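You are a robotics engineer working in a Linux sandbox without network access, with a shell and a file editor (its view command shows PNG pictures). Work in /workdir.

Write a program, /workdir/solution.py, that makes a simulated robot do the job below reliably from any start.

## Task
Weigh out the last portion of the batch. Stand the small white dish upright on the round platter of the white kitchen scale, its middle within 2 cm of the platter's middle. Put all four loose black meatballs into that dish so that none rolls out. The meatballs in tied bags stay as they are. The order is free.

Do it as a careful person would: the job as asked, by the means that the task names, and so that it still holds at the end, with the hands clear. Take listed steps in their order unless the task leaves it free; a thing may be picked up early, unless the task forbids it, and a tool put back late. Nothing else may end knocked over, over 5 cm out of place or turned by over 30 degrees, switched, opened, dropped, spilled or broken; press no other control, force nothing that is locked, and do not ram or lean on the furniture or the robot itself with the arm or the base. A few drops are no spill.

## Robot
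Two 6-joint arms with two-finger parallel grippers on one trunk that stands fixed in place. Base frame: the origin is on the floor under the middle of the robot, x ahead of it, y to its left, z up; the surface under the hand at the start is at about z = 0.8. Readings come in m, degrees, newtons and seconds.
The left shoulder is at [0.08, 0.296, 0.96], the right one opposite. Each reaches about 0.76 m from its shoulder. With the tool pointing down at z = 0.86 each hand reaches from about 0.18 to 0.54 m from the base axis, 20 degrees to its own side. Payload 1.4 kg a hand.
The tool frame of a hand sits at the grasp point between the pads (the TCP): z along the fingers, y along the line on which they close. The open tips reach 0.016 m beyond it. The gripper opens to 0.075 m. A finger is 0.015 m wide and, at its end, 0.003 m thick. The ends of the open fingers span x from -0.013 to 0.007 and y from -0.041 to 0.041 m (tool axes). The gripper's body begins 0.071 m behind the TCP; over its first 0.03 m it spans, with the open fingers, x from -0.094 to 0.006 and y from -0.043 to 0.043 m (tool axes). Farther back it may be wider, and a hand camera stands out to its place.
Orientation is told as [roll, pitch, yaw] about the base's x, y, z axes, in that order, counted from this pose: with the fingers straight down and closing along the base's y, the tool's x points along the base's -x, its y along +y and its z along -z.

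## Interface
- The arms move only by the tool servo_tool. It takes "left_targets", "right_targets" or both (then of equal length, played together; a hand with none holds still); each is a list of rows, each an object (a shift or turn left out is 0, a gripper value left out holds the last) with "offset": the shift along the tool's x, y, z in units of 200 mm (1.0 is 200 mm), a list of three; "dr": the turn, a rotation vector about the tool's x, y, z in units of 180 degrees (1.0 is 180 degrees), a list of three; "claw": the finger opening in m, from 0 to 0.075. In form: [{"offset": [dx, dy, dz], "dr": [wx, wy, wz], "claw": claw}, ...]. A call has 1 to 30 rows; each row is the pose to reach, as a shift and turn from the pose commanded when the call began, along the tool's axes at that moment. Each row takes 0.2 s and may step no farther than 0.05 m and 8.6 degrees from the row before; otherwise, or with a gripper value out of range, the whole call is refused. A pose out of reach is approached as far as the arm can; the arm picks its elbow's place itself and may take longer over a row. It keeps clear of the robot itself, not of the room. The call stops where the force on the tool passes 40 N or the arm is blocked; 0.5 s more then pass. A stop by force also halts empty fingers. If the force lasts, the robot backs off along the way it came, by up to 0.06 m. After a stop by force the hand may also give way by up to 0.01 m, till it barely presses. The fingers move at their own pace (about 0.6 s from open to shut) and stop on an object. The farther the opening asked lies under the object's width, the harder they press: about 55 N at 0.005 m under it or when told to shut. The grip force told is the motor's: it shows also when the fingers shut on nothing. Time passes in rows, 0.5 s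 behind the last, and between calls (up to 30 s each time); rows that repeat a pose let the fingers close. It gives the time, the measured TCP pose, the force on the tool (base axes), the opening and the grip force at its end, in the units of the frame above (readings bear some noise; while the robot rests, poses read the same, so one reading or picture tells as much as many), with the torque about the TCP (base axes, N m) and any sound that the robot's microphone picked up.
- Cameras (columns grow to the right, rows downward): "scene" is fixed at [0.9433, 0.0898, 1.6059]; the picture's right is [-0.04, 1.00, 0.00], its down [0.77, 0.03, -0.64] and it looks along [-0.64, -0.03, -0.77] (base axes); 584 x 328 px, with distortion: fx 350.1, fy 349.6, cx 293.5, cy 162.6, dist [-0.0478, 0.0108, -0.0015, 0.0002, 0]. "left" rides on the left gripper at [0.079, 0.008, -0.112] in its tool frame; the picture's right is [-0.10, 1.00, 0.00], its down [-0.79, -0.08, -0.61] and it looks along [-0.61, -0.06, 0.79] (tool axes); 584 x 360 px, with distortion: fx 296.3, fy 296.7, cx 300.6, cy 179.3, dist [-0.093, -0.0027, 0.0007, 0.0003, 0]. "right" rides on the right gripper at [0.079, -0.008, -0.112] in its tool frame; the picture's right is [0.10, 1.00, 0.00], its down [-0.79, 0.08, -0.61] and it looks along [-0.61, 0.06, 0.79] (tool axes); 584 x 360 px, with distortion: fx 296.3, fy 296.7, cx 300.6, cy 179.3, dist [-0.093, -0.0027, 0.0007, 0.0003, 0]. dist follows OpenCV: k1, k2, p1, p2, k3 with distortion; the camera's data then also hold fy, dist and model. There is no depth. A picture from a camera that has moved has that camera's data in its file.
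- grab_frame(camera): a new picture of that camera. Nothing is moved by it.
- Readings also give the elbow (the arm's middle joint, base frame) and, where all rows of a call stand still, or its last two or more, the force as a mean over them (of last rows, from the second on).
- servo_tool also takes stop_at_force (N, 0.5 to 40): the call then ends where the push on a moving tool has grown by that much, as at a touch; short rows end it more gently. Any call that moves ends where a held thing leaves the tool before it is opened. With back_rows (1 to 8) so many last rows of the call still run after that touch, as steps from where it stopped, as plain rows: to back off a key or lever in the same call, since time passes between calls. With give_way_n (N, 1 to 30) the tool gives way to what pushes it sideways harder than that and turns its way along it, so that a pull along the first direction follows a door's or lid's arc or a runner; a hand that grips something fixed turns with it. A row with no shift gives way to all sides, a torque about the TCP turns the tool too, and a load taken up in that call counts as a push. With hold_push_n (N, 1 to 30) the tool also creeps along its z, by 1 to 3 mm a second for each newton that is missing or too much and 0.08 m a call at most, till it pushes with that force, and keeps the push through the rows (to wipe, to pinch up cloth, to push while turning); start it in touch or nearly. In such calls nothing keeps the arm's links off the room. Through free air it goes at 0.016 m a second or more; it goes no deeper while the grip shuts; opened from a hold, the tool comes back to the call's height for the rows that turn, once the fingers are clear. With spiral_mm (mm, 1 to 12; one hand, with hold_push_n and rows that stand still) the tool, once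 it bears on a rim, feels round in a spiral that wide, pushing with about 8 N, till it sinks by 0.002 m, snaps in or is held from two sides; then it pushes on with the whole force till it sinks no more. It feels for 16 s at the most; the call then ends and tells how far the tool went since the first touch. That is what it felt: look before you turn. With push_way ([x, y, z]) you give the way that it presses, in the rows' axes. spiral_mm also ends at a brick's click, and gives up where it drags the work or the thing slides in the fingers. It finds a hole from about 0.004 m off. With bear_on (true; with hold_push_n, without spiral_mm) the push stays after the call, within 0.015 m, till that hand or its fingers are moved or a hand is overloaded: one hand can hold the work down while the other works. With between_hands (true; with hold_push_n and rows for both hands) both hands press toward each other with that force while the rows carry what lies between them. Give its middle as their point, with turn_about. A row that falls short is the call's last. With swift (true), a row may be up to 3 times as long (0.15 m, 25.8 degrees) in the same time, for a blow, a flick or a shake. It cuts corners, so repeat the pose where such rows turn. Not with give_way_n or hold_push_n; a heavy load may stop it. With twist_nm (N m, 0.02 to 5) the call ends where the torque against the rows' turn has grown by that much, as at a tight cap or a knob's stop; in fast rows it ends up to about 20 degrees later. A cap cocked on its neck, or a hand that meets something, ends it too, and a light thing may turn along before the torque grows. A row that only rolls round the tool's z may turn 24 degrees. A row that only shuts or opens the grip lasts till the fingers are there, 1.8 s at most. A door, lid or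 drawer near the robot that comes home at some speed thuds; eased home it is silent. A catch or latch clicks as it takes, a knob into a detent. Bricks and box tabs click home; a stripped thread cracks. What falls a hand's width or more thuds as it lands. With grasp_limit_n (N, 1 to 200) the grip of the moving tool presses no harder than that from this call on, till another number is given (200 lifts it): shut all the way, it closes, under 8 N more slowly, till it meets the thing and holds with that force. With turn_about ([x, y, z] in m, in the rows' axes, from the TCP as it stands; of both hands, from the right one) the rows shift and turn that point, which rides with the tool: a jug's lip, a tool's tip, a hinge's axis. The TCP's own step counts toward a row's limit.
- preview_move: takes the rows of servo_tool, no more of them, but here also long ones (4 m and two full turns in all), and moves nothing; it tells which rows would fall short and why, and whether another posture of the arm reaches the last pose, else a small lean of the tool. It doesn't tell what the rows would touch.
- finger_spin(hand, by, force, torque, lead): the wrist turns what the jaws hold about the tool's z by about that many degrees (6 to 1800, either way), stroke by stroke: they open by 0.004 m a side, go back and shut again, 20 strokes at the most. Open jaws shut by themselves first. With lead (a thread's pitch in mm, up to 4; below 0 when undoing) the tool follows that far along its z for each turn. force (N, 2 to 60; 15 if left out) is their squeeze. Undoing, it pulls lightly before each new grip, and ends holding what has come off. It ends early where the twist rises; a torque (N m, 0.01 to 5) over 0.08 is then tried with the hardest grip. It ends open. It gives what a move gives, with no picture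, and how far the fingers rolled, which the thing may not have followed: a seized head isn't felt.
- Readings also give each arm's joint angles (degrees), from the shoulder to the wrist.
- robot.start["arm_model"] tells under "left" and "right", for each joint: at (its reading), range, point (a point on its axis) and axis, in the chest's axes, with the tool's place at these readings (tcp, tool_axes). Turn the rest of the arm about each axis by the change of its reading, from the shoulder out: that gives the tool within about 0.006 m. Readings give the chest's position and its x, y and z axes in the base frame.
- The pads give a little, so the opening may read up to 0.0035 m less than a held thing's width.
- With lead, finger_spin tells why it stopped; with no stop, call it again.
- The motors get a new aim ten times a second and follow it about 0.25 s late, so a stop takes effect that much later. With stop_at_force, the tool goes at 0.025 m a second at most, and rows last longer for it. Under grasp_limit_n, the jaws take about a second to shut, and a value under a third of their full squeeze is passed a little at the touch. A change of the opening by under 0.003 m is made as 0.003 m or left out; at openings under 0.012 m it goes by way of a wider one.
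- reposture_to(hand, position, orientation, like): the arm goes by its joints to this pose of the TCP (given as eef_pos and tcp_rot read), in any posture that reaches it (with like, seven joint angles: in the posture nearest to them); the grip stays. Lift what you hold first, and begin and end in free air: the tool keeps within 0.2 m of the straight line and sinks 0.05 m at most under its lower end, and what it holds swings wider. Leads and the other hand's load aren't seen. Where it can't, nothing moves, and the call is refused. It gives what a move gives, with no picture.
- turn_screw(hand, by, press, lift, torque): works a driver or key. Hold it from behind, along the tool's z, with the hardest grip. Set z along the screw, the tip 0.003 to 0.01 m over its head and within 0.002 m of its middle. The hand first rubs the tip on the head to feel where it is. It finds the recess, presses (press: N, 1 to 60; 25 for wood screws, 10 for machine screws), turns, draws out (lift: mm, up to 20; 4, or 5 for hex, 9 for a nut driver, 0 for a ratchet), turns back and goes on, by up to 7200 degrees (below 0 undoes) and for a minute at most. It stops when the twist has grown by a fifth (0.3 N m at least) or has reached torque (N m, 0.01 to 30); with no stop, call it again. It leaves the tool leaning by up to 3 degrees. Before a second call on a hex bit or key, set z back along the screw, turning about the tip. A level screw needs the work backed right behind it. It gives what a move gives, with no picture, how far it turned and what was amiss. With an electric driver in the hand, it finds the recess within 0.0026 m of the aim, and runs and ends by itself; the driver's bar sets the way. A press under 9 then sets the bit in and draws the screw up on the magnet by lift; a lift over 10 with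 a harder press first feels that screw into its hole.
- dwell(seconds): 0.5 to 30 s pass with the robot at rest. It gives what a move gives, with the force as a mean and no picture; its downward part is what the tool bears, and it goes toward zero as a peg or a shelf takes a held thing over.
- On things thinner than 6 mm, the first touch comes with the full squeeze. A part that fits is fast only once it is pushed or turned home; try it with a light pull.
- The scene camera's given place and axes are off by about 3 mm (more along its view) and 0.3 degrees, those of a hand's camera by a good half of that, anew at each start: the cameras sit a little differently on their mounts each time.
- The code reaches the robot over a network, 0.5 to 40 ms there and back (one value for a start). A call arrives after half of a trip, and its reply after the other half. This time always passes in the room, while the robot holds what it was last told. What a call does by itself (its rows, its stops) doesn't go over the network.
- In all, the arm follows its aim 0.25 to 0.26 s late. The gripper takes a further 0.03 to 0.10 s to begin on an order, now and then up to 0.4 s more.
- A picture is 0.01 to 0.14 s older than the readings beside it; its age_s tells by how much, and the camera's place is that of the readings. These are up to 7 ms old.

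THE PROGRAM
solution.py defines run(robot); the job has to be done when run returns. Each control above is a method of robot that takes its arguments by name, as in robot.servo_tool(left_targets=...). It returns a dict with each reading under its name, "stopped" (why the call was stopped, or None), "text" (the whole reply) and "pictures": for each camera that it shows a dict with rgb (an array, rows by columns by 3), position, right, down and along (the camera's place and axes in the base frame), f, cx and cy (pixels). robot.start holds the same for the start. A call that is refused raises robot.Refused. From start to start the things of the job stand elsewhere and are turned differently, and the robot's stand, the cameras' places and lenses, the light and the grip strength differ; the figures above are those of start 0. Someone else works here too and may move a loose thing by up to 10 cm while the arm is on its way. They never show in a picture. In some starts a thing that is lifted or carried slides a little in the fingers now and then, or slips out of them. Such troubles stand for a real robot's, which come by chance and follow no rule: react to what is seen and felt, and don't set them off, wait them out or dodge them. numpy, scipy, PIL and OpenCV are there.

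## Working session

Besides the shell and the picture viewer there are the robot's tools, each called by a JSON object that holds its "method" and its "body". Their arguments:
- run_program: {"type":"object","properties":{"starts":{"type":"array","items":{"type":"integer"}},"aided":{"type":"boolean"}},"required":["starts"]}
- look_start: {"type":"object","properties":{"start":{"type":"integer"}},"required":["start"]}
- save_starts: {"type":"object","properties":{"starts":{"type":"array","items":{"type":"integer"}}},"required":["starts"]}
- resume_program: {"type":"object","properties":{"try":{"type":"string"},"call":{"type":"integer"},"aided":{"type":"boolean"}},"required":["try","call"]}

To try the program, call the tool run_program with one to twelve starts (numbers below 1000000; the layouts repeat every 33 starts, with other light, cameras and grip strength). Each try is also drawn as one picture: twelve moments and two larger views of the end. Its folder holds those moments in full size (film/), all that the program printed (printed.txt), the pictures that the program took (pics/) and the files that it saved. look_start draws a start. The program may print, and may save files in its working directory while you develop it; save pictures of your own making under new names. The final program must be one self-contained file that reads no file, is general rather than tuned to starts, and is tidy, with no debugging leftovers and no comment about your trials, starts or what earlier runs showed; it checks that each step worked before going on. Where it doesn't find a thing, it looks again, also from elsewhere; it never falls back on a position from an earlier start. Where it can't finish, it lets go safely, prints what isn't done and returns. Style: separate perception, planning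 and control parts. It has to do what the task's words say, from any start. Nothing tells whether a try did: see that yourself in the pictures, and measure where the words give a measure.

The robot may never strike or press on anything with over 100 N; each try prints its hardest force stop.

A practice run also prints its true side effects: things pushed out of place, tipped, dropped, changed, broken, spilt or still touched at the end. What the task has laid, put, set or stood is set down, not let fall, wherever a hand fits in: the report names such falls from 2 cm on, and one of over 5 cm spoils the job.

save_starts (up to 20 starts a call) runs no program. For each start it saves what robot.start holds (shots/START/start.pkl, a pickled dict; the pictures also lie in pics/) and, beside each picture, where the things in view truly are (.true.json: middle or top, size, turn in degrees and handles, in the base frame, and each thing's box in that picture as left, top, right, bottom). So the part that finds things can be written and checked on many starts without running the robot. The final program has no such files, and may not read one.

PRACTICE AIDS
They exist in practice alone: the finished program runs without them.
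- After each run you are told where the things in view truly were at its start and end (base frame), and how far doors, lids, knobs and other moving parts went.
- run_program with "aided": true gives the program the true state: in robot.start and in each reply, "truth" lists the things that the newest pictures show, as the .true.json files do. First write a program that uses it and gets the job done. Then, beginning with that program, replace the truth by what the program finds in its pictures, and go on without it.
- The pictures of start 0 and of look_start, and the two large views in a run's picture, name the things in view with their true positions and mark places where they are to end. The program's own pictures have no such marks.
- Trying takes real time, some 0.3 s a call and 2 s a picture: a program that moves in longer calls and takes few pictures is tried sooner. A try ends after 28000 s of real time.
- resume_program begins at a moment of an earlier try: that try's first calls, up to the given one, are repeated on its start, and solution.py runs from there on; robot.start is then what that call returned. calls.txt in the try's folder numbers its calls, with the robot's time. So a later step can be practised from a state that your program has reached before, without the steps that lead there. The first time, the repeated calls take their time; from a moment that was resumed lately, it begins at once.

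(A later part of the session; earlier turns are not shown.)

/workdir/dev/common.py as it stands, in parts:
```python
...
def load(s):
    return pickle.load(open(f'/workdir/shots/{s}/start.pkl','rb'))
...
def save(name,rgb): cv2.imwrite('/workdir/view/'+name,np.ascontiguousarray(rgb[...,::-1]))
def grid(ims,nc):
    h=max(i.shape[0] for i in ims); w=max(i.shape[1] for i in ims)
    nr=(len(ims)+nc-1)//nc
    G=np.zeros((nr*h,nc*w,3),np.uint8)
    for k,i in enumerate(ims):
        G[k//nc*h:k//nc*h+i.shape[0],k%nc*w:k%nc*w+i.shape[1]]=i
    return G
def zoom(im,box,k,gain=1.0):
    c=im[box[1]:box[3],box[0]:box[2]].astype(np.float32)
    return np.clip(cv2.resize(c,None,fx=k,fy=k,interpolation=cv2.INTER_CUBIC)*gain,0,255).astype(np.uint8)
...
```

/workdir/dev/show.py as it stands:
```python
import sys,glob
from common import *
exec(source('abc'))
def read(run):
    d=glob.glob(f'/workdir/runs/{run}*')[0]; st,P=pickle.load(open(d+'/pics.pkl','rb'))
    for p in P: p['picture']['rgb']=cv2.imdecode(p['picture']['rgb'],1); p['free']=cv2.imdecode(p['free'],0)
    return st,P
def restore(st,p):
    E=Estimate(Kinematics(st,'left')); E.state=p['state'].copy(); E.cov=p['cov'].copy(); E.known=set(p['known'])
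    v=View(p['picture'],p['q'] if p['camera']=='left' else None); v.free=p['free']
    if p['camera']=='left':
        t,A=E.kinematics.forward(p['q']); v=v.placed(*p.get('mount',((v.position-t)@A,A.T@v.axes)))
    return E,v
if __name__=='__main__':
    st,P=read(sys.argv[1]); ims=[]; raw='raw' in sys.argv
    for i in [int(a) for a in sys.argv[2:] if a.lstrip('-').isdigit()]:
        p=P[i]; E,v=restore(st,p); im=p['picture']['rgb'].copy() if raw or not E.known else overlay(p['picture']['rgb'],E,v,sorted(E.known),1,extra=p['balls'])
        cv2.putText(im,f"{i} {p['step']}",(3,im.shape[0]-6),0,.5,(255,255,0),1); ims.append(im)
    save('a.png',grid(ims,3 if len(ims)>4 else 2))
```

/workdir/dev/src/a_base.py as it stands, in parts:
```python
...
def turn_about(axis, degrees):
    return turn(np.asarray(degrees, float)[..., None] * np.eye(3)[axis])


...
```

{"method": "run_program", "body": {"starts": [0,3,8,25,12,7], "aided": true}}

```text
start 0: the program ran to its end; ended at 200 s after 117 calls; force stops 0; side effects: none; picture: runs/010_start0/film.png
truly, at the start (base frame, m): dip dish middle [0.359, 0.149, 0.815], turned -91.0 degrees; scale platter middle [0.515, -0.08, 0.834], turned -90.0 degrees; black meatball middle [0.596, 0.17, 0.814], turned -14.0 degrees; black meatball middle [0.625, 0.115, 0.814], turned -173.0 degrees; black meatball middle [0.589, 0.229, 0.814], turned 145.0 degrees; black meatball middle [0.638, 0.226, 0.815], turned -56.0 degrees; light key middle [0.399, -0.136, 0.828], slid to -0.0 (shut 0.0, open 0.001); tare key middle [0.399, -0.114, 0.828], slid to -0.0 (shut 0.0, open 0.001); power key middle [0.399, -0.092, 0.828], slid to -0.0 (shut 0.0, open 0.001); kitchen scale middle [0.48, -0.08, 0.816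], turned -90.0 degrees; zip bag of flour middle [0.593, -0.53, 0.828], turned -76.0 degrees; zip bag of flour middle [0.601, -0.536, 0.82], turned -83.0 degrees; tied meatball bag middle [0.712, -0.267, 0.839], turned -90.0 degrees; zip bag of flour middle [0.609, -0.542, 0.812], turned -93.0 degrees; zip bag of flour middle [0.617, -0.546, 0.804], turned -86.0 degrees; pack of plastic bags middle [0.719, -0.413, 0.811], turned -92.0 degrees
truly, at the end (base frame, m): dip dish middle [0.517, -0.085, 0.853], turned 166.0 degrees; scale platter middle [0.515, -0.08, 0.834], turned -90.0 degrees; black meatball middle [0.529, -0.075, 0.859], turned 46.0 degrees; black meatball middle [0.503, -0.099, 0.859], turned -74.0 degrees; black meatball middle [0.501, -0.072, 0.858], turned 81.0 degrees; black meatball middle [0.533, -0.1, 0.859], turned -70.0 degrees; power key middle [0.399, -0.092, 0.828], slid to -0.0 (shut 0.0, open 0.001); kitchen scale middle [0.48, -0.08, 0.816], turned -90.0 degrees; tare key middle [0.399, -0.114, 0.828], slid to -0.0 (shut 0.0, open 0.001); light key middle [0.399, -0.136, 0.828], slid to -0.0 (shut 0.0, open 0.001); zip bag of flour middle [0.593, -0.53, 0.828], turned -76.0 degrees; steel tray middle [0.709, 0.18, 0.824], turned -93.0 degrees; zip bag of flour middle [0.601, -0.536, 0.82], turned -83.0 degrees; zip bag of flour middle [0.609, -0.542, 0.812], turned -93.0 degrees; zip bag of flour middle [0.617, -0.546, 0.804], turned -86.0 degrees
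truly, parts that move: light key slides from 0 (shut) to 1 (open) mm: -0 at the start, -0 to -0 on the way, -0 at the end; tare key slides from 0 (shut) to 1 (open) mm: -0 at the start, -0 to -0 on the way, -0 at the end; power key slides from 0 (shut) to 1 (open) mm: -0 at the start, -0 to -0 on the way, -0 at the end
Done: the dish stands on the platter with all the meatballs.

start 3: the program ran to its end; ended at 247 s after 143 calls; force stops 0; side effects: none; picture: runs/010_start3/film.png
truly, at the start (base frame, m): dip dish middle [0.472, 0.191, 0.815], turned -115.0 degrees; scale platter middle [0.515, -0.08, 0.834], turned -90.0 degrees; black meatball middle [0.596, 0.17, 0.814], turned -14.0 degrees; black meatball middle [0.625, 0.115, 0.814], turned -173.0 degrees; black meatball middle [0.589, 0.229, 0.814], turned 145.0 degrees; black meatball middle [0.638, 0.226, 0.815], turned -56.0 degrees; power key middle [0.399, -0.092, 0.828], slid to -0.0 (shut 0.0, open 0.001); tare key middle [0.399, -0.114, 0.828], slid to -0.0 (shut 0.0, open 0.001); light key middle [0.399, -0.136, 0.828], slid to -0.0 (shut 0.0, open 0.001); kitchen scale middle [0.48, -0.08, 0.816], turned -90.0 degrees
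truly, at the end (base frame, m): dip dish middle [0.514, -0.084, 0.853], turned 128.0 degrees; scale platter middle [0.515, -0.08, 0.834], turned -90.0 degrees; black meatball middle [0.513, -0.103, 0.86], turned 44.0 degrees; black meatball middle [0.518, -0.065, 0.859], turned 174.0 degrees; black meatball middle [0.498, -0.078, 0.859], turned 160.0 degrees; black meatball middle [0.535, -0.091, 0.859], turned -64.0 degrees; power key middle [0.399, -0.092, 0.828], slid to -0.0 (shut 0.0, open 0.001); kitchen scale middle [0.48, -0.08, 0.816], turned -90.0 degrees; tare key middle [0.399, -0.114, 0.828], slid to -0.0 (shut 0.0, open 0.001); light key middle [0.399, -0.136, 0.828], slid to -0.0 (shut 0.0, open 0.001); zip bag of flour middle [0.593, -0.53, 0.828], turned -76.0 degrees; zip bag of flour middle [0.601, -0.536, 0.82], turned -83.0 degrees; steel tray middle [0.709, 0.18, 0.824], turned -93.0 degrees; zip bag of flour middle [0.609, -0.542, 0.812], turned -93.0 degrees; zip bag of flour middle [0.617, -0.546, 0.804], turned -86.0 degrees
truly, parts that move: power key slides from 0 (shut) to 1 (open) mm: -0 at the start, -0 to -0 on the way, -0 at the end; tare key slides from 0 (shut) to 1 (open) mm: -0 at the start, -0 to -0 on the way, -0 at the end; light key slides from 0 (shut) to 1 (open) mm: -0 at the start, -0 to -0 on the way, -0 at the end
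Setback: something is in the way of the fingers at the ball.
Setback: something is in the way of the fingers at the ball.
Done: the dish stands on the platter with all the meatballs.

start 8: the program ran to its end; ended at 201 s after 119 calls; force stops 0; side effects: none; picture: runs/010_start8/film.png
truly, at the start (base frame, m): dip dish middle [0.36, 0.141, 0.815], turned 152.0 degrees; scale platter middle [0.565, -0.08, 0.834], turned -90.0 degrees; black meatball middle [0.646, 0.17, 0.814], turned -14.0 degrees; black meatball middle [0.675, 0.115, 0.814], turned -173.0 degrees; black meatball middle [0.639, 0.229, 0.814], turned 145.0 degrees; black meatball middle [0.688, 0.226, 0.815], turned -56.0 degrees; light key middle [0.449, -0.136, 0.828], slid to -0.0 (shut 0.0, open 0.001); tare key middle [0.449, -0.114, 0.828], slid to -0.0 (shut 0.0, open 0.001); power key middle [0.449, -0.092, 0.828], slid to -0.0 (shut 0.0, open 0.001); kitchen scale middle [0.53, -0.08, 0.816], turned -90.0 degrees; zip bag of flour middle [0.643, -0.53, 0.828], turned -76.0 degrees; zip bag of flour middle [0.651, -0.536, 0.82], turned -83.0 degrees; zip bag of flour middle [0.659, -0.542, 0.812], turned -93.0 degrees; zip bag of flour middle [0.667, -0.546, 0.804], turned -86.0 degrees; tied meatball bag middle [0.762, -0.267, 0.839], turned -90.0 degrees; pack of plastic bags middle [0.769, -0.413, 0.811], turned -92.0 degrees
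truly, at the end (base frame, m): dip dish middle [0.568, -0.083, 0.853], turned 60.0 degrees; scale platter middle [0.565, -0.08, 0.834], turned -90.0 degrees; black meatball middle [0.571, -0.099, 0.859], turned -95.0 degrees; black meatball middle [0.56, -0.068, 0.859], turned 167.0 degrees; black meatball middle [0.547, -0.09, 0.86], turned 139.0 degrees; black meatball middle [0.59, -0.081, 0.859], turned -65.0 degrees; power key middle [0.449, -0.092, 0.828], slid to -0.0 (shut 0.0, open 0.001); tare key middle [0.449, -0.114, 0.828], slid to -0.0 (shut 0.0, open 0.001); kitchen scale middle [0.53, -0.08, 0.816], turned -90.0 degrees; light key middle [0.449, -0.136, 0.828], slid to -0.0 (shut 0.0, open 0.001); zip bag of flour middle [0.643, -0.53, 0.828], turned -76.0 degrees; zip bag of flour middle [0.651, -0.536, 0.82], turned -83.0 degrees
truly, parts that move: light key slides from 0 (shut) to 1 (open) mm: -0 at the start, -0 to -0 on the way, -0 at the end; tare key slides from 0 (shut) to 1 (open) mm: -0 at the start, -0 to -0 on the way, -0 at the end; power key slides from 0 (shut) to 1 (open) mm: -0 at the start, -0 to -0 on the way, -0 at the end
Done: the dish stands on the platter with all the meatballs.

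start 25: the program ran to its end; ended at 228 s after 133 calls; force stops 0; side effects: meatball was pushed out of place; picture: runs/010_start25/film.png
truly, at the start (base frame, m): dip dish middle [0.471, 0.198, 0.815], turned -85.0 degrees; scale platter middle [0.565, -0.08, 0.834], turned -90.0 degrees; black meatball middle [0.646, 0.17, 0.814], turned -14.0 degrees; black meatball middle [0.675, 0.115, 0.814], turned -173.0 degrees; black meatball middle [0.639, 0.229, 0.814], turned 145.0 degrees; black meatball middle [0.688, 0.226, 0.815], turned -56.0 degrees; light key middle [0.449, -0.136, 0.828], slid to -0.0 (shut 0.0, open 0.001); tare key middle [0.449, -0.114, 0.828], slid to -0.0 (shut 0.0, open 0.001); power key middle [0.449, -0.092, 0.828], slid to -0.0 (shut 0.0, open 0.001); kitchen scale middle [0.53, -0.08, 0.816], turned -90.0 degrees; zip bag of flour middle [0.643, -0.53, 0.828], turned -76.0 degrees; zip bag of flour middle [0.651, -0.536, 0.82], turned -83.0 degrees; zip bag of flour middle [0.659, -0.542, 0.812], turned -93.0 degrees; zip bag of flour middle [0.667, -0.546, 0.804], turned -86.0 degrees; tied meatball bag middle [0.762, -0.267, 0.839], turned -90.0 degrees; pack of plastic bags middle [0.769, -0.413, 0.811], turned -92.0 degrees
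truly, at the end (base frame, m): dip dish middle [0.562, -0.08, 0.853], turned 152.0 degrees; scale platter middle [0.565, -0.08, 0.834], turned -90.0 degrees; black meatball middle [0.578, -0.067, 0.859], turned -171.0 degrees; black meatball middle [0.58, -0.09, 0.859], turned -156.0 degrees; black meatball middle [0.554, -0.101, 0.86], turned -157.0 degrees; power key middle [0.449, -0.092, 0.828], slid to -0.0 (shut 0.0, open 0.001); black meatball middle [0.547, -0.069, 0.859], turned -48.0 degrees; tare key middle [0.449, -0.114, 0.828], slid to -0.0 (shut 0.0, open 0.001); kitchen scale middle [0.53, -0.08, 0.816], turned -90.0 degrees; light key middle [0.449, -0.136, 0.828], slid to -0.0 (shut 0.0, open 0.001); zip bag of flour middle [0.643, -0.53, 0.828], turned -76.0 degrees; zip bag of flour middle [0.651, -0.536, 0.82], turned -83.0 degrees; steel tray middle [0.759, 0.18, 0.824], turned -93.0 degrees
truly, parts that move: light key slides from 0 (shut) to 1 (open) mm: -0 at the start, -0 to -0 on the way, -0 at the end; tare key slides from 0 (shut) to 1 (open) mm: -0 at the start, -0 to -0 on the way, -0 at the end; power key slides from 0 (shut) to 1 (open) mm: -0 at the start, -0 to -0 on the way, -0 at the end
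Setback: stopped in row 6 (left hand): the held thing left the tool; the commanded pose is now the measured one.
Done: the dish stands on the platter with all the meatballs.

start 12: the program ran to its end; ended at 195 s after 118 calls; force stops 0; side effects: none; picture: runs/010_start12/film.png
truly, at the start (base frame, m): dip dish middle [0.48, 0.196, 0.815], turned 2.0 degrees; scale platter middle [0.515, -0.08, 0.834], turned -90.0 degrees; black meatball middle [0.596, 0.17, 0.814], turned -14.0 degrees; black meatball middle [0.625, 0.115, 0.814], turned -173.0 degrees; black meatball middle [0.589, 0.229, 0.814], turned 145.0 degrees; black meatball middle [0.638, 0.226, 0.815], turned -56.0 degrees; power key middle [0.399, -0.092, 0.828], slid to -0.0 (shut 0.0, open 0.001); tare key middle [0.399, -0.114, 0.828], slid to -0.0 (shut 0.0, open 0.001); light key middle [0.399, -0.136, 0.828], slid to -0.0 (shut 0.0, open 0.001); kitchen scale middle [0.48, -0.08, 0.816], turned -90.0 degrees; freezer lid middle [0.318, 0.79, 0.908], turned to -0.0 degrees (shut 0.0, open 85.0)
truly, at the end (base frame, m): dip dish middle [0.52, -0.086, 0.853], turned -94.0 degrees; scale platter middle [0.516, -0.08, 0.834], turned -90.0 degrees; black meatball middle [0.513, -0.104, 0.86], turned -128.0 degrees; black meatball middle [0.537, -0.073, 0.86], turned 165.0 degrees; black meatball middle [0.508, -0.078, 0.859], turned 108.0 degrees; black meatball middle [0.538, -0.098, 0.859], turned -74.0 degrees; power key middle [0.399, -0.092, 0.828], slid to -0.0 (shut 0.0, open 0.001); kitchen scale middle [0.48, -0.08, 0.816], turned -90.0 degrees; tare key middle [0.399, -0.114, 0.828], slid to -0.0 (shut 0.0, open 0.001); light key middle [0.399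, -0.136, 0.828], slid to -0.0 (shut 0.0, open 0.001); zip bag of flour middle [0.593, -0.53, 0.828], turned -76.0 degrees; steel tray middle [0.709, 0.18, 0.824], turned -93.0 degrees
truly, parts that move: power key slides from 0 (shut) to 1 (open) mm: -0 at the start, -0 to -0 on the way, -0 at the end; tare key slides from 0 (shut) to 1 (open) mm: -0 at the start, -0 to -0 on the way, -0 at the end; light key slides from 0 (shut) to 1 (open) mm: -0 at the start, -0 to -0 on the way, -0 at the end; freezer lid turns from 0 (shut) to 85 (open) degrees: -0 at the start, -0 to -0 on the way, -0 at the end
Done: the dish stands on the platter with all the meatballs.

start 7: the program ran to its end; ended at 189 s after 118 calls; force stops 0; side effects: meatball was pushed out of place; picture: runs/010_start7/film.png
truly, at the start (base frame, m): dip dish middle [0.35, 0.117, 0.815], turned -142.0 degrees; scale platter middle [0.465, -0.08, 0.834], turned -90.0 degrees; black meatball middle [0.546, 0.17, 0.814], turned -14.0 degrees; black meatball middle [0.575, 0.115, 0.814], turned -173.0 degrees; black meatball middle [0.539, 0.229, 0.814], turned 145.0 degrees; black meatball middle [0.588, 0.226, 0.815], turned -56.0 degrees; power key middle [0.349, -0.092, 0.828], slid to -0.0 (shut 0.0, open 0.001); tare key middle [0.349, -0.114, 0.828], slid to -0.0 (shut 0.0, open 0.001); light key middle [0.349, -0.136, 0.828], slid to -0.0 (shut 0.0, open 0.001); kitchen scale middle [0.43, -0.08, 0.816], turned -90.0 degrees; steel tray middle [0.659, 0.18, 0.825], turned -93.0 degrees
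truly, at the end (base frame, m): dip dish middle [0.469, -0.081, 0.853], turned -99.0 degrees; scale platter middle [0.465, -0.08, 0.834], turned -90.0 degrees; black meatball middle [0.451, -0.07, 0.858], turned 100.0 degrees; black meatball middle [0.46, -0.095, 0.859], turned 155.0 degrees; black meatball middle [0.486, -0.095, 0.859], turned -78.0 degrees; black meatball middle [0.478, -0.066, 0.859], turned -115.0 degrees; power key middle [0.349, -0.092, 0.828], slid to -0.0 (shut 0.0, open 0.001); kitchen scale middle [0.43, -0.08, 0.816], turned -90.0 degrees; light key middle [0.349, -0.136, 0.828], slid to -0.0 (shut 0.0, open 0.001); tare key middle [0.349, -0.114, 0.828], slid to -0.0 (shut 0.0, open 0.001); zip bag of flour middle [0.543, -0.53, 0.828], turned -76.0 degrees; zip bag of flour middle [0.551, -0.536, 0.82], turned -83.0 degrees; steel tray middle [0.659, 0.18, 0.824], turned -93.0 degrees; zip bag of flour middle [0.559, -0.542, 0.812], turned -93.0 degrees; pack of plastic bags middle [0.669, -0.413, 0.811], turned -92.0 degrees; tied meatball bag middle [0.662, -0.267, 0.839], turned -90.0 degrees
truly, parts that move: power key slides from 0 (shut) to 1 (open) mm: -0 at the start, -0 to -0 on the way, -0 at the end; tare key slides from 0 (shut) to 1 (open) mm: -0 at the start, -0 to -0 on the way, -0 at the end; light key slides from 0 (shut) to 1 (open) mm: -0 at the start, -0 to -0 on the way, -0 at the end
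Done: the dish stands on the platter with all the meatballs.
```

View /workdir/runs/010_start7/film.png

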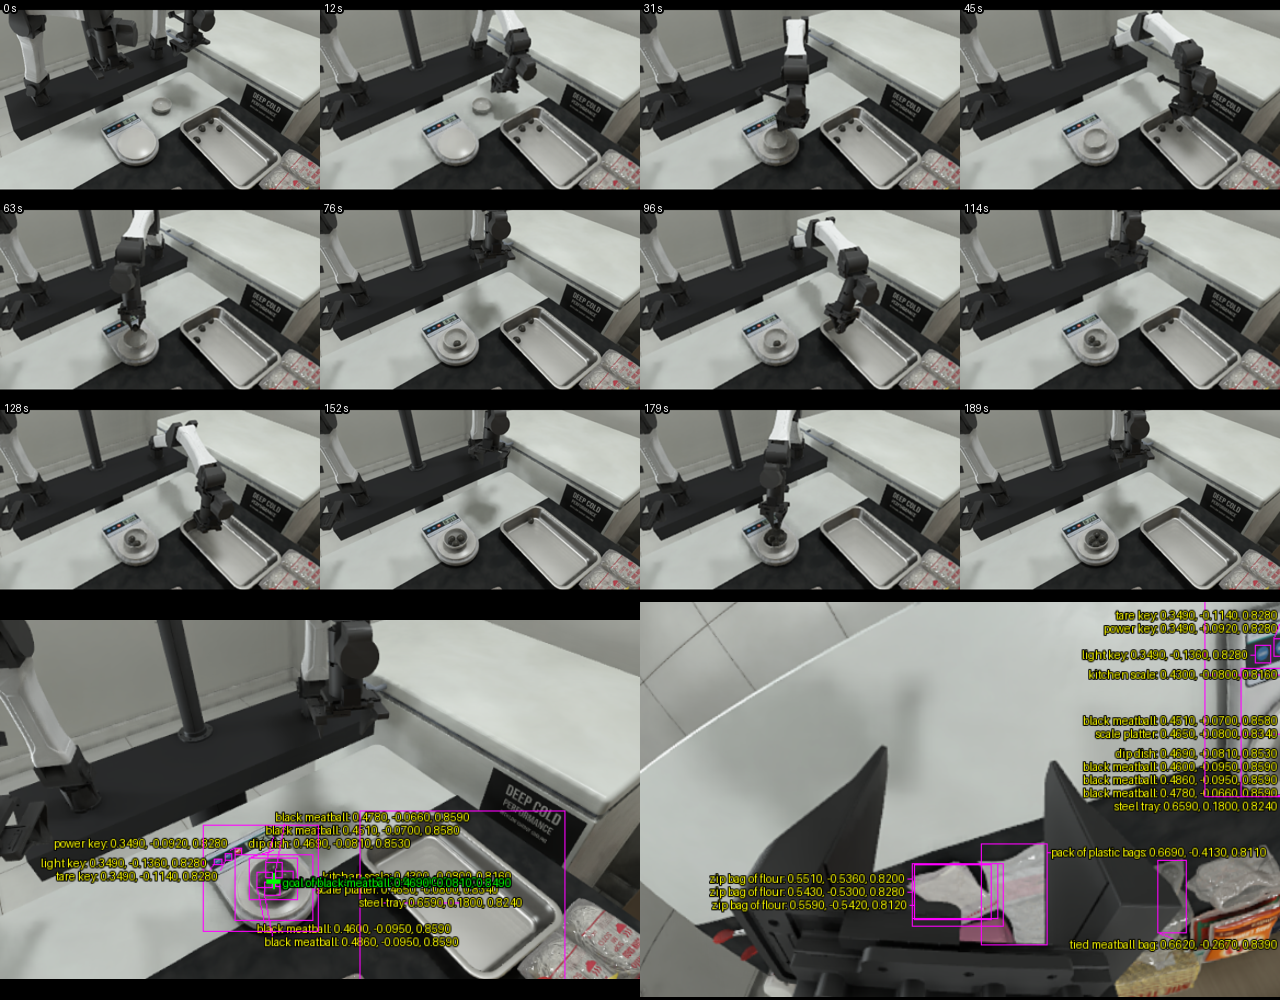

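```bash
cd /workdir/runs && grep -E "==|balls|SETBACK|TEXT|LANDED|in hand|in dish|MISSED" 010_start7/dbg.txt | cut -c1-150
```

```text
   4.0 == survey call 1
   6.0   balls tray [[586, 226, 814], [573, 115, 814], [544, 169, 815], [537, 229, 814]]
   6.0   in dish []
   6.0 == take_dish call 4
  17.9   LANDED [ 0.1  0.3 -0.9] ang 0.5 F [0.1, 0.4, 2.3]
  21.3   in hand [ -3.3 -31.1  44.5] up [  2.5 -14.6 -98.9] tilt [-12.    1.2] foot [349.  115.2 828.1]
  21.3 == stand_dish call 15
  25.7   in hand [ -4.4 -30.3  43.7] up [  6.8 -17.3 -98.3] tilt [ 3.3 -0.3] foot [453.6 -68.4 857.8]
  32.0   LANDED [ 1.1 -1.5  2.2] ang 0.5 F [4.5, -2.5, 0.3]
  35.3 == survey call 24
  39.2   balls tray [[586, 226, 815], [573, 115, 814], [544, 169, 814], [537, 229, 814]]
  39.2   in dish []
  39.2 == take_ball call 28
  51.0   LANDED [0.7 0.3 1.1] ang 0.3 F [-0.6, -0.3, 0.7]
  55.9 == serve_ball call 38
  68.7   LANDED [-0.8  0.9 -4. ] ang 0.7 F [5.1, -5.2, -0.2]
  71.8 == survey call 47
  76.1   balls tray [[573, 115, 814], [545, 169, 815], [537, 229, 814]]
  76.1   in dish [[20, -8]]
  76.1 == take_ball call 51
  91.1   LANDED [-0.1 -0.6 -0.6] ang 0.5 F [-12.1, 1.8, -0.3]
  95.6 == serve_ball call 61
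 106.2   LANDED [2.1 0.9 1.7] ang 0.9 F [3.8, -3.2, 0.9]
 109.7 == survey call 70
 114.4   balls tray [[544, 168, 815], [537, 228, 815]]
 114.4   in dish [[-6, -14], [20, -8]]
 114.4 == take_ball call 74
 125.7   LANDED [-0.8 -0.3  1.6] ang 0.6 F [-0.5, 0.9, 0.9]
 130.3 == serve_ball call 83
 144.1   LANDED [-0.1 -0.1  4.1] ang 0.4 F [-1.9, 1.5, -1.9]
 147.2 == survey call 92
 151.7   balls tray [[538, 228, 814]]
 151.7   in dish [[16, 16], [16, -8], [-6, -14]]
 151.7 == take_ball call 96
 164.6   LANDED [ 0.2 -0.  -0.3] ang 0.3 F [-3.8, -0.8, 0.6]
 169.3 == serve_ball call 106
 181.7   LANDED [ 3.4 -3.2  4.4] ang 0.7 F [1.0, -1.5, 2.8]
 184.9 == survey call 114
 188.9   balls tray []
 188.9   in dish [[14, 0], [-16, 12], [2, -20], [8, 24]]
```

```bash
cd /workdir && python3 - <<'E'
import json,glob,collections
c=collections.Counter()
for f in glob.glob('shots/*/pics/*.true.json'):
    for t in json.load(open(f))['things']: c[t['name']]+=1
print(c)
E
cd dev; python3 - <<'E'
from show import *
for run in ('010_start7','010_start25','010_start0'):
    st,P=read(run); names=set()
    for p in P: names|=set(p['truth'])
    print(run,names)
    sc=[p for p in P if p['camera']=='scene']
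    if run!='010_start0': ims=globals().setdefault('IM',[]); ims+= [zoom(sc[0]['picture']['rgb'],(0,150,584,328),1.6,1.3),zoom(sc[-1]['picture']['rgb'],(0,150,584,328),1.6,1.3)]
save('a.png',grid(IM,2))
E
cat ../runs/010_start7/printed.txt; head -5 ../runs/010_start7/calls.txt | cut -c1-200
```

```text
Counter({'black meatball': 396, 'zip bag of flour': 288, 'dip dish': 99, 'scale platter': 99, 'power key': 99, 'tare key': 99, 'light key': 99, 'kitchen scale': 99, 'tied meatball bag': 72, 'pack of plastic bags': 72, 'steel tray': 21, 'freezer lid': 3})
010_start7 {'chilli sauce bottle', 'light key', 'tare key', 'soy sauce bottle', 'tied meatball bag', 'vermicelli pack', 'pack of plastic bags', 'dip dish', 'soy sauce cap', 'power key', 'scale platter', 'kitchen scale', 'zip bag of flour', 'ketchup pouch', 'steel tray', 'black meatball', 'open plastic bag'}
010_start25 {'chilli sauce pack', 'chilli sauce bottle', 'light key', 'tare key', 'soy sauce bottle', 'tied meatball bag', 'vermicelli pack', 'pack of plastic bags', 'dip dish', 'soy sauce cap', 'power key', 'scale platter', 'kitchen scale', 'zip bag of flour', 'ketchup pouch', 'steel tray', 'black meatball', 'open plastic bag'}
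010_start0 {'chilli sauce bottle', 'light key', 'tare key', 'soy sauce bottle', 'tied meatball bag', 'vermicelli pack', 'pack of plastic bags', 'dip dish', 'soy sauce cap', 'power key', 'scale platter', 'kitchen scale', 'zip bag of flour', 'ketchup pouch', 'steel tray', 'black meatball', 'open plastic bag'}
Done: the dish stands on the platter with all the meatballs.
1 4.0 s servo_tool
2 6.0 s servo_tool
3 6.0 s grab_frame
4 8.2 s grab_frame
5 10.1 s servo_tool
```

View /workdir/view/a.png

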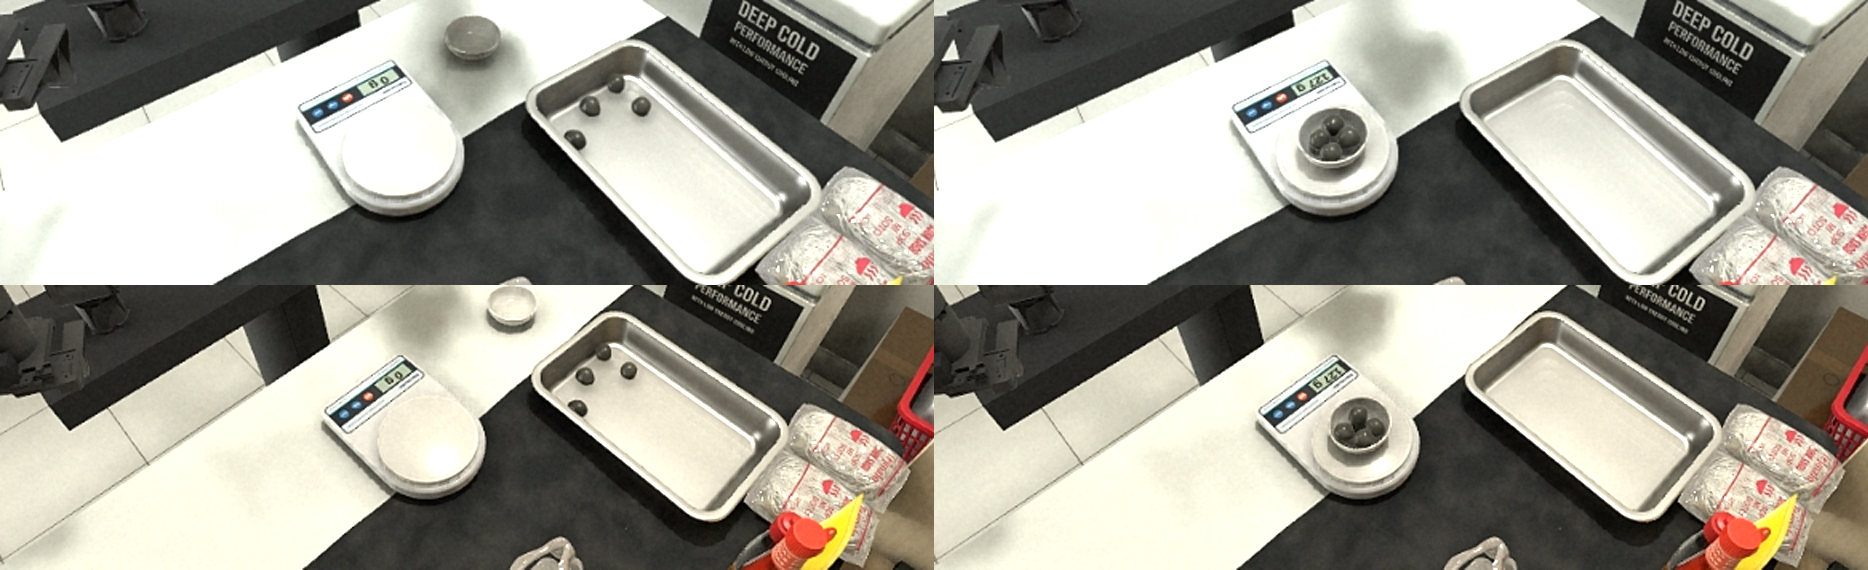

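```bash
cd /workdir/dev; cat > t_final.py <<'E'
from show import *
np.set_printoptions(precision=1,suppress=True,linewidth=200)
for run in sys.argv[1:]:
    st,P=read(run); T=[p for p in P if p['camera']=='scene'][-1]['truth']; D=T['dip dish'][0]
    yaw=D.get('turn',D.get('yaw')); R=turn_about(2,yaw)
    print(run,yaw,[((np.array(b['centre'])-D['centre'])@R*1e3).round(1).tolist() for b in T['black meatball']])
if len(sys.argv)>5: print(T['black meatball'],D)
E
python3 t_final.py 008_start1 008_start2 008_start5 010_start0 010_start3 010_start8 010_start12 010_start7 010_start25;  grep -E "==|balls|SETBACK|TEXT|LANDED|in hand|in dish|MISSED" ../runs/010_start25/dbg.txt | cut -c1-150
```

```text
008_start1 170.0 [[-4.1, -17.0, 6.0], [18.5, -6.9, 6.0], [12.0, 18.4, 6.0], [-12.2, 17.1, 6.0]]
008_start2 135.0 [[7.1, 17.0, 6.0], [-2.8, -21.2, 6.0], [20.5, -3.5, 6.0], [-21.9, -4.9, 6.0]]
008_start5 -89.0 [[-13.8, 14.2, 6.0], [10.3, 18.8, 6.0], [12.9, -6.2, 5.0], [-10.3, -16.8, 6.0]]
010_start0 166.0 [[-9.2, -12.6, 6.0], [10.2, 17.0, 6.0], [18.7, -8.7, 5.0], [-19.2, 10.7, 6.0]]
010_start3 128.0 [[-14.4, 12.5, 7.0], [12.5, -14.8, 6.0], [14.6, 8.9, 6.0], [-18.4, -12.2, 6.0]]
010_start8 60.0 [[-12.4, -10.6, 6.0], [9.0, 14.4, 6.0], [-16.6, 14.7, 7.0], [12.7, -18.1, 6.0]]
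010_start12 -94.0 [[18.4, -5.7, 7.0], [-14.2, 16.1, 7.0], [-7.1, -12.5, 6.0], [10.7, 18.8, 6.0]]
010_start7 -99.0 [[-8.0, -19.5, 5.0], [15.2, -6.7, 6.0], [11.2, 19.0, 6.0], [-16.2, 6.5, 6.0]]
010_start25 152.0 [[-8.0, -19.0, 6.0], [-20.6, 0.4, 6.0], [-2.8, 22.3, 7.0], [18.4, -2.7, 6.0]]
[{'name': 'black meatball', 'centre': [0.578, -0.067, 0.859], 'size': [0.028, 0.024, 0.026], 'yaw': -171.0, 'tilt': 0, 'foot_top_z': [0.846, 0.872]}, {'name': 'black meatball', 'centre': [0.58, -0.09, 0.859], 'size': [0.029, 0.023, 0.026], 'yaw': -156.0, 'tilt': 45, 'foot_top_z': [0.837, 0.881]}, {'name': 'black meatball', 'centre': [0.554, -0.101, 0.86], 'size': [0.027, 0.025, 0.026], 'yaw': -157.0, 'tilt': 34, 'foot_top_z': [0.84, 0.88]}, {'name': 'black meatball', 'centre': [0.547, -0.069, 0.859], 'size': [0.029, 0.026, 0.026], 'yaw': -48.0, 'tilt': 0, 'foot_top_z': [0.846, 0.872]}] {'name': 'dip dish', 'centre': [0.562, -0.08, 0.853], 'size': [0.085, 0.083, 0.03], 'yaw': 152.0, 'tilt': 0, 'foot_top_z': [0.838, 0.868]}
   2.8 == survey call 1
   4.8   balls tray [[686, 226, 814], [672, 116, 814], [644, 170, 814], [638, 228, 814]]
   4.8   in dish []
   4.8 == take_dish call 4
  16.1   LANDED [-0.7  0.5  1.2] ang 0.4 F [0.1, -0.6, 1.4]
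  19.8   in hand [-5.3 30.8 43.8] up [  6.7  16.5 -98.4] tilt [ 7.4 -9.1] foot [471.4 198.  828.2]
  19.8 == stand_dish call 14
  19.8 SETBACK stopped in row 6 (left hand): the held thing left the tool; the commanded pose is now the measured one
  19.8 == recover call 14
  24.9 == survey call 16
  29.1   balls tray [[685, 226, 814], [671, 117, 815], [643, 170, 815], [636, 229, 814]]
  29.1   in dish []
  29.1 == take_dish call 20
  41.8   LANDED [-0.6  1.2 -1.2] ang 0.3 F [4.5, -4.0, -0.8]
  45.5   in hand [-6.3 31.1 42.7] up [  9.7  15.5 -98.3] tilt [  6.7 -10.4] foot [483.  162.1 824.7]
  45.5 == stand_dish call 31
  50.7   in hand [-5.  30.8 43.9] up [  4.8  15.1 -98.7] tilt [-2.5 -8.6] foot [550.8 -67.5 856.7]
  57.5   LANDED [ 0.6  1.8 -1.1] ang 0.2 F [-6.2, 4.5, -2.2]
  60.5 == survey call 40
  66.1   balls tray [[684, 226, 815], [670, 116, 814], [643, 169, 815], [636, 228, 814]]
  66.1   in dish []
  66.1 == take_ball call 44
  83.2   LANDED [0.6 1.  1.8] ang 0.3 F [-2.5, 1.3, 1.8]
  87.5 == serve_ball call 54
  96.1   LANDED [ 0.1 -0.6  0.5] ang 1.1 F [-3.9, 4.3, 0.3]
  99.6 == survey call 62
 104.8   balls tray [[684, 225, 814], [642, 169, 814], [636, 228, 814]]
 104.8   in dish [[10, -10]]
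 104.8 == take_ball call 66
 119.5   LANDED [-0.7  0.7 -1.2] ang 0.3 F [-15.7, 4.1, -0.6]
 124.5 == serve_ball call 77
 136.7   LANDED [-0.7  0.8  1.6] ang 1.0 F [-6.6, 5.3, 0.1]
 139.8 == survey call 84
 145.1   balls tray [[684, 226, 814], [636, 228, 815]]
 145.1   in dish [[-16, 10], [12, -12]]
 145.1 == take_ball call 88
 163.7   LANDED [-0.8 -0.5  0.6] ang 0.7 F [-5.6, 0.7, 0.5]
 167.8 == serve_ball call 100
 179.3   LANDED [-0.2 -1.   0.5] ang 0.8 F [-1.2, 0.5, 0.8]
 182.8 == survey call 107
 187.3   balls tray [[684, 226, 814]]
 187.3   in dish [[16, -12], [-8, 6], [16, 14]]
 187.3 == take_ball call 111
 202.8   LANDED [-0.6 -0.1 -1. ] ang 0.2 F [-9.2, 1.3, -0.6]
 207.7 == serve_ball call 121
 219.0   LANDED [-0.9  0.4  1.2] ang 1.2 F [0.6, 0.3, 1.1]
 222.7 == survey call 128
 227.7   balls tray []
 227.7   in dish [[-8, -20], [-8, 6], [18, 14], [16, -10]]
```

```bash
cd /workdir && cat > solution.py <<'E'
def run(robot):
    pass
E
grep -n "" runs/010_start7/calls.txt | sed -n '26,28p;49,51p;72,74p;94,96p;115,118p'
```

```text
26:26 39.2 s servo_tool
27:27 39.3 s grab_frame
28:28 39.8 s grab_frame
49:49 76.1 s servo_tool
50:50 76.2 s grab_frame
51:51 76.2 s grab_frame
72:72 114.4 s servo_tool
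73:73 114.4 s grab_frame
74:74 114.5 s grab_frame
94:94 151.7 s servo_tool
95:95 151.8 s grab_frame
96:96 151.8 s grab_frame
115:115 187.5 s servo_tool
116:116 188.9 s servo_tool
117:117 188.9 s grab_frame
118:118 188.9 s grab_frame
```

{"method": "resume_program", "body": {"try": "010_start7", "call": 73, "aided": true}}

```text
start 7: the program ran to its end; ended at 114 s after 0 calls; force stops 0; side effects: none; picture: runs/011_start7/film.png
truly, at the start (base frame, m): dip dish middle [0.35, 0.117, 0.815], turned -142.0 degrees; scale platter middle [0.465, -0.08, 0.834], turned -90.0 degrees; black meatball middle [0.546, 0.17, 0.814], turned -14.0 degrees; black meatball middle [0.575, 0.115, 0.814], turned -173.0 degrees; black meatball middle [0.539, 0.229, 0.814], turned 145.0 degrees; black meatball middle [0.588, 0.226, 0.815], turned -56.0 degrees; power key middle [0.349, -0.092, 0.828], slid to -0.0 (shut 0.0, open 0.001); tare key middle [0.349, -0.114, 0.828], slid to -0.0 (shut 0.0, open 0.001); light key middle [0.349, -0.136, 0.828], slid to -0.0 (shut 0.0, open 0.001); kitchen scale middle [0.43, -0.08, 0.816], turned -90.0 degrees; steel tray middle [0.659, 0.18, 0.825], turned -93.0 degrees
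truly, at the end (base frame, m): dip dish middle [0.465, -0.083, 0.853], turned -94.0 degrees; scale platter middle [0.465, -0.08, 0.834], turned -90.0 degrees; black meatball middle [0.546, 0.17, 0.814], turned -14.0 degrees; black meatball middle [0.457, -0.095, 0.859], turned 157.0 degrees; black meatball middle [0.539, 0.229, 0.814], turned 145.0 degrees; black meatball middle [0.485, -0.09, 0.859], turned -85.0 degrees; power key middle [0.349, -0.092, 0.828], slid to -0.0 (shut 0.0, open 0.001); kitchen scale middle [0.43, -0.08, 0.816], turned -90.0 degrees; light key middle [0.349, -0.136, 0.828], slid to -0.0 (shut 0.0, open 0.001); tare key middle [0.349, -0.114, 0.828], slid to -0.0 (shut 0.0, open 0.001); zip bag of flour middle [0.543, -0.53, 0.828], turned -76.0 degrees; zip bag of flour middle [0.551, -0.536, 0.82], turned -83.0 degrees; steel tray middle [0.659, 0.18, 0.824], turned -93.0 degrees; zip bag of flour middle [0.559, -0.542, 0.812], turned -93.0 degrees; zip bag of flour middle [0.567, -0.546, 0.804], turned -86.0 degrees; pack of plastic bags middle [0.669, -0.413, 0.811], turned -92.0 degrees
truly, parts that move: power key slides from 0 (shut) to 1 (open) mm: -0 at the start, -0 to -0 on the way, -0 at the end; tare key slides from 0 (shut) to 1 (open) mm: -0 at the start, -0 to -0 on the way, -0 at the end; light key slides from 0 (shut) to 1 (open) mm: -0 at the start, -0 to -0 on the way, -0 at the end
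```

{"method": "resume_program", "body": {"try": "010_start7", "call": 95, "aided": true}}

```text
start 7: the program ran to its end; ended at 152 s after 0 calls; force stops 0; side effects: none; picture: runs/012_start7/film.png
truly, at the start (base frame, m): dip dish middle [0.35, 0.117, 0.815], turned -142.0 degrees; scale platter middle [0.465, -0.08, 0.834], turned -90.0 degrees; black meatball middle [0.546, 0.17, 0.814], turned -14.0 degrees; black meatball middle [0.575, 0.115, 0.814], turned -173.0 degrees; black meatball middle [0.539, 0.229, 0.814], turned 145.0 degrees; black meatball middle [0.588, 0.226, 0.815], turned -56.0 degrees; power key middle [0.349, -0.092, 0.828], slid to -0.0 (shut 0.0, open 0.001); tare key middle [0.349, -0.114, 0.828], slid to -0.0 (shut 0.0, open 0.001); light key middle [0.349, -0.136, 0.828], slid to -0.0 (shut 0.0, open 0.001); kitchen scale middle [0.43, -0.08, 0.816], turned -90.0 degrees; steel tray middle [0.659, 0.18, 0.825], turned -93.0 degrees
truly, at the end (base frame, m): dip dish middle [0.465, -0.083, 0.853], turned -94.0 degrees; scale platter middle [0.465, -0.08, 0.834], turned -90.0 degrees; black meatball middle [0.472, -0.067, 0.859], turned -110.0 degrees; black meatball middle [0.457, -0.095, 0.859], turned 157.0 degrees; black meatball middle [0.538, 0.229, 0.814], turned 145.0 degrees; black meatball middle [0.483, -0.094, 0.86], turned -72.0 degrees; power key middle [0.349, -0.092, 0.828], slid to -0.0 (shut 0.0, open 0.001); light key middle [0.349, -0.136, 0.828], slid to -0.0 (shut 0.0, open 0.001); kitchen scale middle [0.43, -0.08, 0.816], turned -90.0 degrees; tare key middle [0.349, -0.114, 0.828], slid to -0.0 (shut 0.0, open 0.001); zip bag of flour middle [0.543, -0.53, 0.828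], turned -76.0 degrees; zip bag of flour middle [0.551, -0.536, 0.82], turned -83.0 degrees; steel tray middle [0.659, 0.18, 0.824], turned -93.0 degrees; zip bag of flour middle [0.559, -0.542, 0.812], turned -93.0 degrees; zip bag of flour middle [0.567, -0.546, 0.804], turned -86.0 degrees; pack of plastic bags middle [0.669, -0.413, 0.811], turned -92.0 degrees
truly, parts that move: power key slides from 0 (shut) to 1 (open) mm: -0 at the start, -0 to -0 on the way, -0 at the end; tare key slides from 0 (shut) to 1 (open) mm: -0 at the start, -0 to -0 on the way, -0 at the end; light key slides from 0 (shut) to 1 (open) mm: -0 at the start, -0 to -0 on the way, -0 at the end
```

```bash
cd /workdir; ls runs/011_start7 runs/011_start7/*/; sed -n '/== serve_ball call 83/,$p' runs/010_start7/dbg.txt | cut -c1-170 | grep -v LOOK
```

```text
runs/011_start7:
calls.txt
film
film.png
pics
printed.txt
solution.py

runs/011_start7/film/:
00_0s.png
01_12s.png
02_26s.png
03_31s.png
04_45s.png
05_56s.png
06_68s.png
07_81s.png
08_93s.png
09_100s.png
10_113s.png
11_114s.png

runs/011_start7/pics/:
092_scene.json
092_scene.png
 130.3 == serve_ball call 83
 130.3   spot [ 7.6 18.5 36. ] held [-3.5  0.   7.2]
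 130.3   plan serve_ball at [466.2 -84.9 838.6] off [ 5.5 22.6 42.6] tilt 24 lean 24 open 31 room 5.4 q [ 49.  54.  52.  53. 103. -55.]
 137.2   move left [451.6 -61.3 934.3] miss [-2.9  0.1 -4.6] F [1.5, -3.3, -1.6] open 0.0229 sag [-0.3 -0.1 -0.8  0.1 -0.1  0.1]
 139.5   move left [464.  -61.1 909.7] miss [2.  1.  4.1] F [-0.5, 0.3, 1.4] open 0.0229 sag [-0.   0.  -0.1 -0.3 -0.1 -0.2]
 141.3   move left [467.9 -62.6 885.6] miss [-0.6 -0.9 -0.1] F [-0.2, 0.6, 1.2] open 0.0229 sag [-0.1 -0.  -0.  -0.3 -0.2 -0.3]
 142.8   move left [469.  -62.  879.8] miss [-0.1 -0.2 -3.7] F [0.8, -1.3, 1.0] open 0.0229 sag [-0.1  0.1 -1.2  0.8  0.1 -0.1]
 144.1   move left [468.9 -62.  887.6] miss [-0.1 -0.2  4.1] F [-1.9, 1.5, -1.9] open 0.0229 sag [-0.1  0.  -0.  -0.3  0.1 -0.2]
 144.1   LANDED [-0.1 -0.1  4.1] ang 0.4 F [-1.9, 1.5, -1.9]
 145.3   claw 0.031 -> 0.0309 grip 0.1
 147.2   move left [458.  -59.1 923.4] miss [-0.1  0.  -3.6] F [0.7, 0.1, -2.4] open 0.0309 sag [-0.1 -0.1 -0.4  0.1  0.2  0.1]
 147.2 == survey call 92
 150.0   move left [ 353.   161.3 1023.6] miss [-1.2  0.   0.5] F [3.6, -1.9, 2.4] open 0.0309 sag [-0.2  0.4 -0.3  0.1 -0.2 -0.2]
 151.7   claw 0.075 -> 0.0749 grip 0.1
 151.7   balls tray [[538, 228, 814]]
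 151.7   in dish [[16, 16], [16, -8], [-6, -14]]
 151.7 == take_ball call 96
 151.7   plan take_ball at [537.8 227.9 814.5] off [-2.9 -0.1  8.7] tilt 6 lean 0 open 44 room 7.0 q [ 7. 59. 51. 63. 90. 11.]
 155.4   claw 0.044 -> 0.0450 grip 0.1
 158.3   move left [532.7 227.7 886.2] miss [ 0.6 -0.4 -0.2] F [-8.6, 1.5, -1.1] open 0.0450 sag [-0.1 -0.   0.1  0.1 -0.1 -0.1]
 158.3   plan take_ball at [536.7 227.7 814.4] off [-2.9 -0.1  8.7] tilt 6 lean 0 open 44 room 5.9 q [ 8. 59. 52. 63. 90. 11.]
 160.0   move left [527.7 229.  882.6] miss [-1.6  0.8 -2.5] F [0.7, -0.6, -1.6] open 0.0450 sag [-0.  -0.  -0.6  0.3 -0.2 -0.2]
 161.9   move left [533.6 228.2 851. ] miss [ 0.5 -0.1  1.8] F [3.3, 0.1, 1.2] open 0.0450 sag [-0.   0.1 -0.4  0.2 -0.2 -0.2]
 163.7   move left [535.4 227.9 826.9] miss [0.2 0.  0.9] F [-0.9, -0.5, 1.0] open 0.0450 sag [-0.   0.3 -0.5  0.2 -0.2 -0.2]
 164.6   move left [535.7 227.9 822.6] miss [ 0.2 -0.  -0.3] F [-3.8, -0.8, 0.6] open 0.0450 sag [-0.   0.2 -0.4  0.2 -0.2 -0.2]
 164.6   LANDED [ 0.2 -0.  -0.3] ang 0.3 F [-3.8, -0.8, 0.6]
 167.0   claw 0.000 -> 0.0206 grip 6.7
 169.3   move left [533.2 229.3 871.4] miss [-0.7  0.  -1.7] F [-6.4, 1.4, -1.3] open 0.0207 sag [ 0.   0.  -1.3  0.7 -0.2 -0.2]
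 169.3 == serve_ball call 106
 169.3   spot [-15.9  12.2  35.9] held [-4.1 -0.   4.4]
 169.3   plan serve_ball at [465.9 -84.4 838.9] off [-20.3  16.2  37.1] tilt 36 lean 0 open 29 room 4.7 q [43. 38. 83. 23. 89.  1.]
 176.4   move left [425.6 -54.2 931. ] miss [-2.1 -0.8 -0.8] F [4.2, -3.3, 0.3] open 0.0207 sag [-0.2 -0.1  0.1 -0.3  0.2  0.2]
 178.6   move left [436.4 -64.7 899.2] miss [-1.3  2.2 -2.3] F [-3.8, 3.7, -0.8] open 0.0207 sag [-0.1  0.1 -0.7 -0.1  0.2  0.1]
 180.2   move left [444.5 -73.2 884.2] miss [ 1.4 -1.   2.1] F [-5.4, 4.3, -0.3] open 0.0207 sag [-0.1  0.2 -0.4 -0.   0.1 -0.1]
 181.7   move left [447.  -76.  884.6] miss [ 3.4 -3.3  4.5] F [1.0, -1.5, 2.8] open 0.0206 sag [-0.2  0.2  0.1  0.5 -0.1  0. ]
 181.7   LANDED [ 3.4 -3.2  4.4] ang 0.7 F [1.0, -1.5, 2.8]
 182.6   claw 0.029 -> 0.0286 grip 0.1
 184.9   move left [432.2 -58.6 919.9] miss [ 0.7  2.6 -1.9] F [3.0, -2.3, 0.0] open 0.0286 sag [ 0.1  0.  -0.4  0.4  0.  -0.2]
 184.9 == survey call 114
 187.5   move left [ 361.1  147.2 1024.3] miss [-0.8  1.1  0.7] F [3.0, -2.5, -0.2] open 0.0286 sag [-0.   0.4 -0.4  0.2 -0.3 -0.2]
 188.9   claw 0.075 -> 0.0750 grip 0.0
 188.9   balls tray []
 188.9   in dish [[14, 0], [-16, 12], [2, -20], [8, 24]]
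 188.9 real 333 s, cpu 23 s
```

{"method": "resume_program", "body": {"try": "010_start7", "call": 114, "aided": true}}

```text
start 7: the program ran to its end; ended at 185 s after 0 calls; force stops 0; side effects: meatball was pushed out of place; picture: runs/013_start7/film.png
truly, at the start (base frame, m): dip dish middle [0.35, 0.117, 0.815], turned -142.0 degrees; scale platter middle [0.465, -0.08, 0.834], turned -90.0 degrees; black meatball middle [0.546, 0.17, 0.814], turned -14.0 degrees; black meatball middle [0.575, 0.115, 0.814], turned -173.0 degrees; black meatball middle [0.539, 0.229, 0.814], turned 145.0 degrees; black meatball middle [0.588, 0.226, 0.815], turned -56.0 degrees; power key middle [0.349, -0.092, 0.828], slid to -0.0 (shut 0.0, open 0.001); tare key middle [0.349, -0.114, 0.828], slid to -0.0 (shut 0.0, open 0.001); light key middle [0.349, -0.136, 0.828], slid to -0.0 (shut 0.0, open 0.001); kitchen scale middle [0.43, -0.08, 0.816], turned -90.0 degrees; steel tray middle [0.659, 0.18, 0.825], turned -93.0 degrees
truly, at the end (base frame, m): dip dish middle [0.469, -0.081, 0.853], turned -99.0 degrees; scale platter middle [0.465, -0.08, 0.834], turned -90.0 degrees; black meatball middle [0.451, -0.07, 0.858], turned 100.0 degrees; black meatball middle [0.46, -0.095, 0.859], turned 155.0 degrees; black meatball middle [0.486, -0.095, 0.859], turned -78.0 degrees; black meatball middle [0.478, -0.066, 0.859], turned -115.0 degrees; kitchen scale middle [0.43, -0.08, 0.816], turned -90.0 degrees; power key middle [0.349, -0.092, 0.828], slid to -0.0 (shut 0.0, open 0.001); tare key middle [0.349, -0.114, 0.828], slid to -0.0 (shut 0.0, open 0.001); light key middle [0.349, -0.136, 0.828], slid to -0.0 (shut 0.0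, open 0.001); open plastic bag middle [0.703, -0.13, 0.833]; tied meatball bag middle [0.662, -0.267, 0.839], turned -90.0 degrees; steel tray middle [0.659, 0.18, 0.824], turned -93.0 degrees; zip bag of flour middle [0.543, -0.53, 0.828], turned -76.0 degrees; zip bag of flour middle [0.551, -0.536, 0.82], turned -83.0 degrees; zip bag of flour middle [0.559, -0.542, 0.812], turned -93.0 degrees
truly, parts that move: power key slides from 0 (shut) to 1 (open) mm: -0 at the start, -0 to -0 on the way, -0 at the end; tare key slides from 0 (shut) to 1 (open) mm: -0 at the start, -0 to -0 on the way, -0 at the end; light key slides from 0 (shut) to 1 (open) mm: -0 at the start, -0 to -0 on the way, -0 at the end
```

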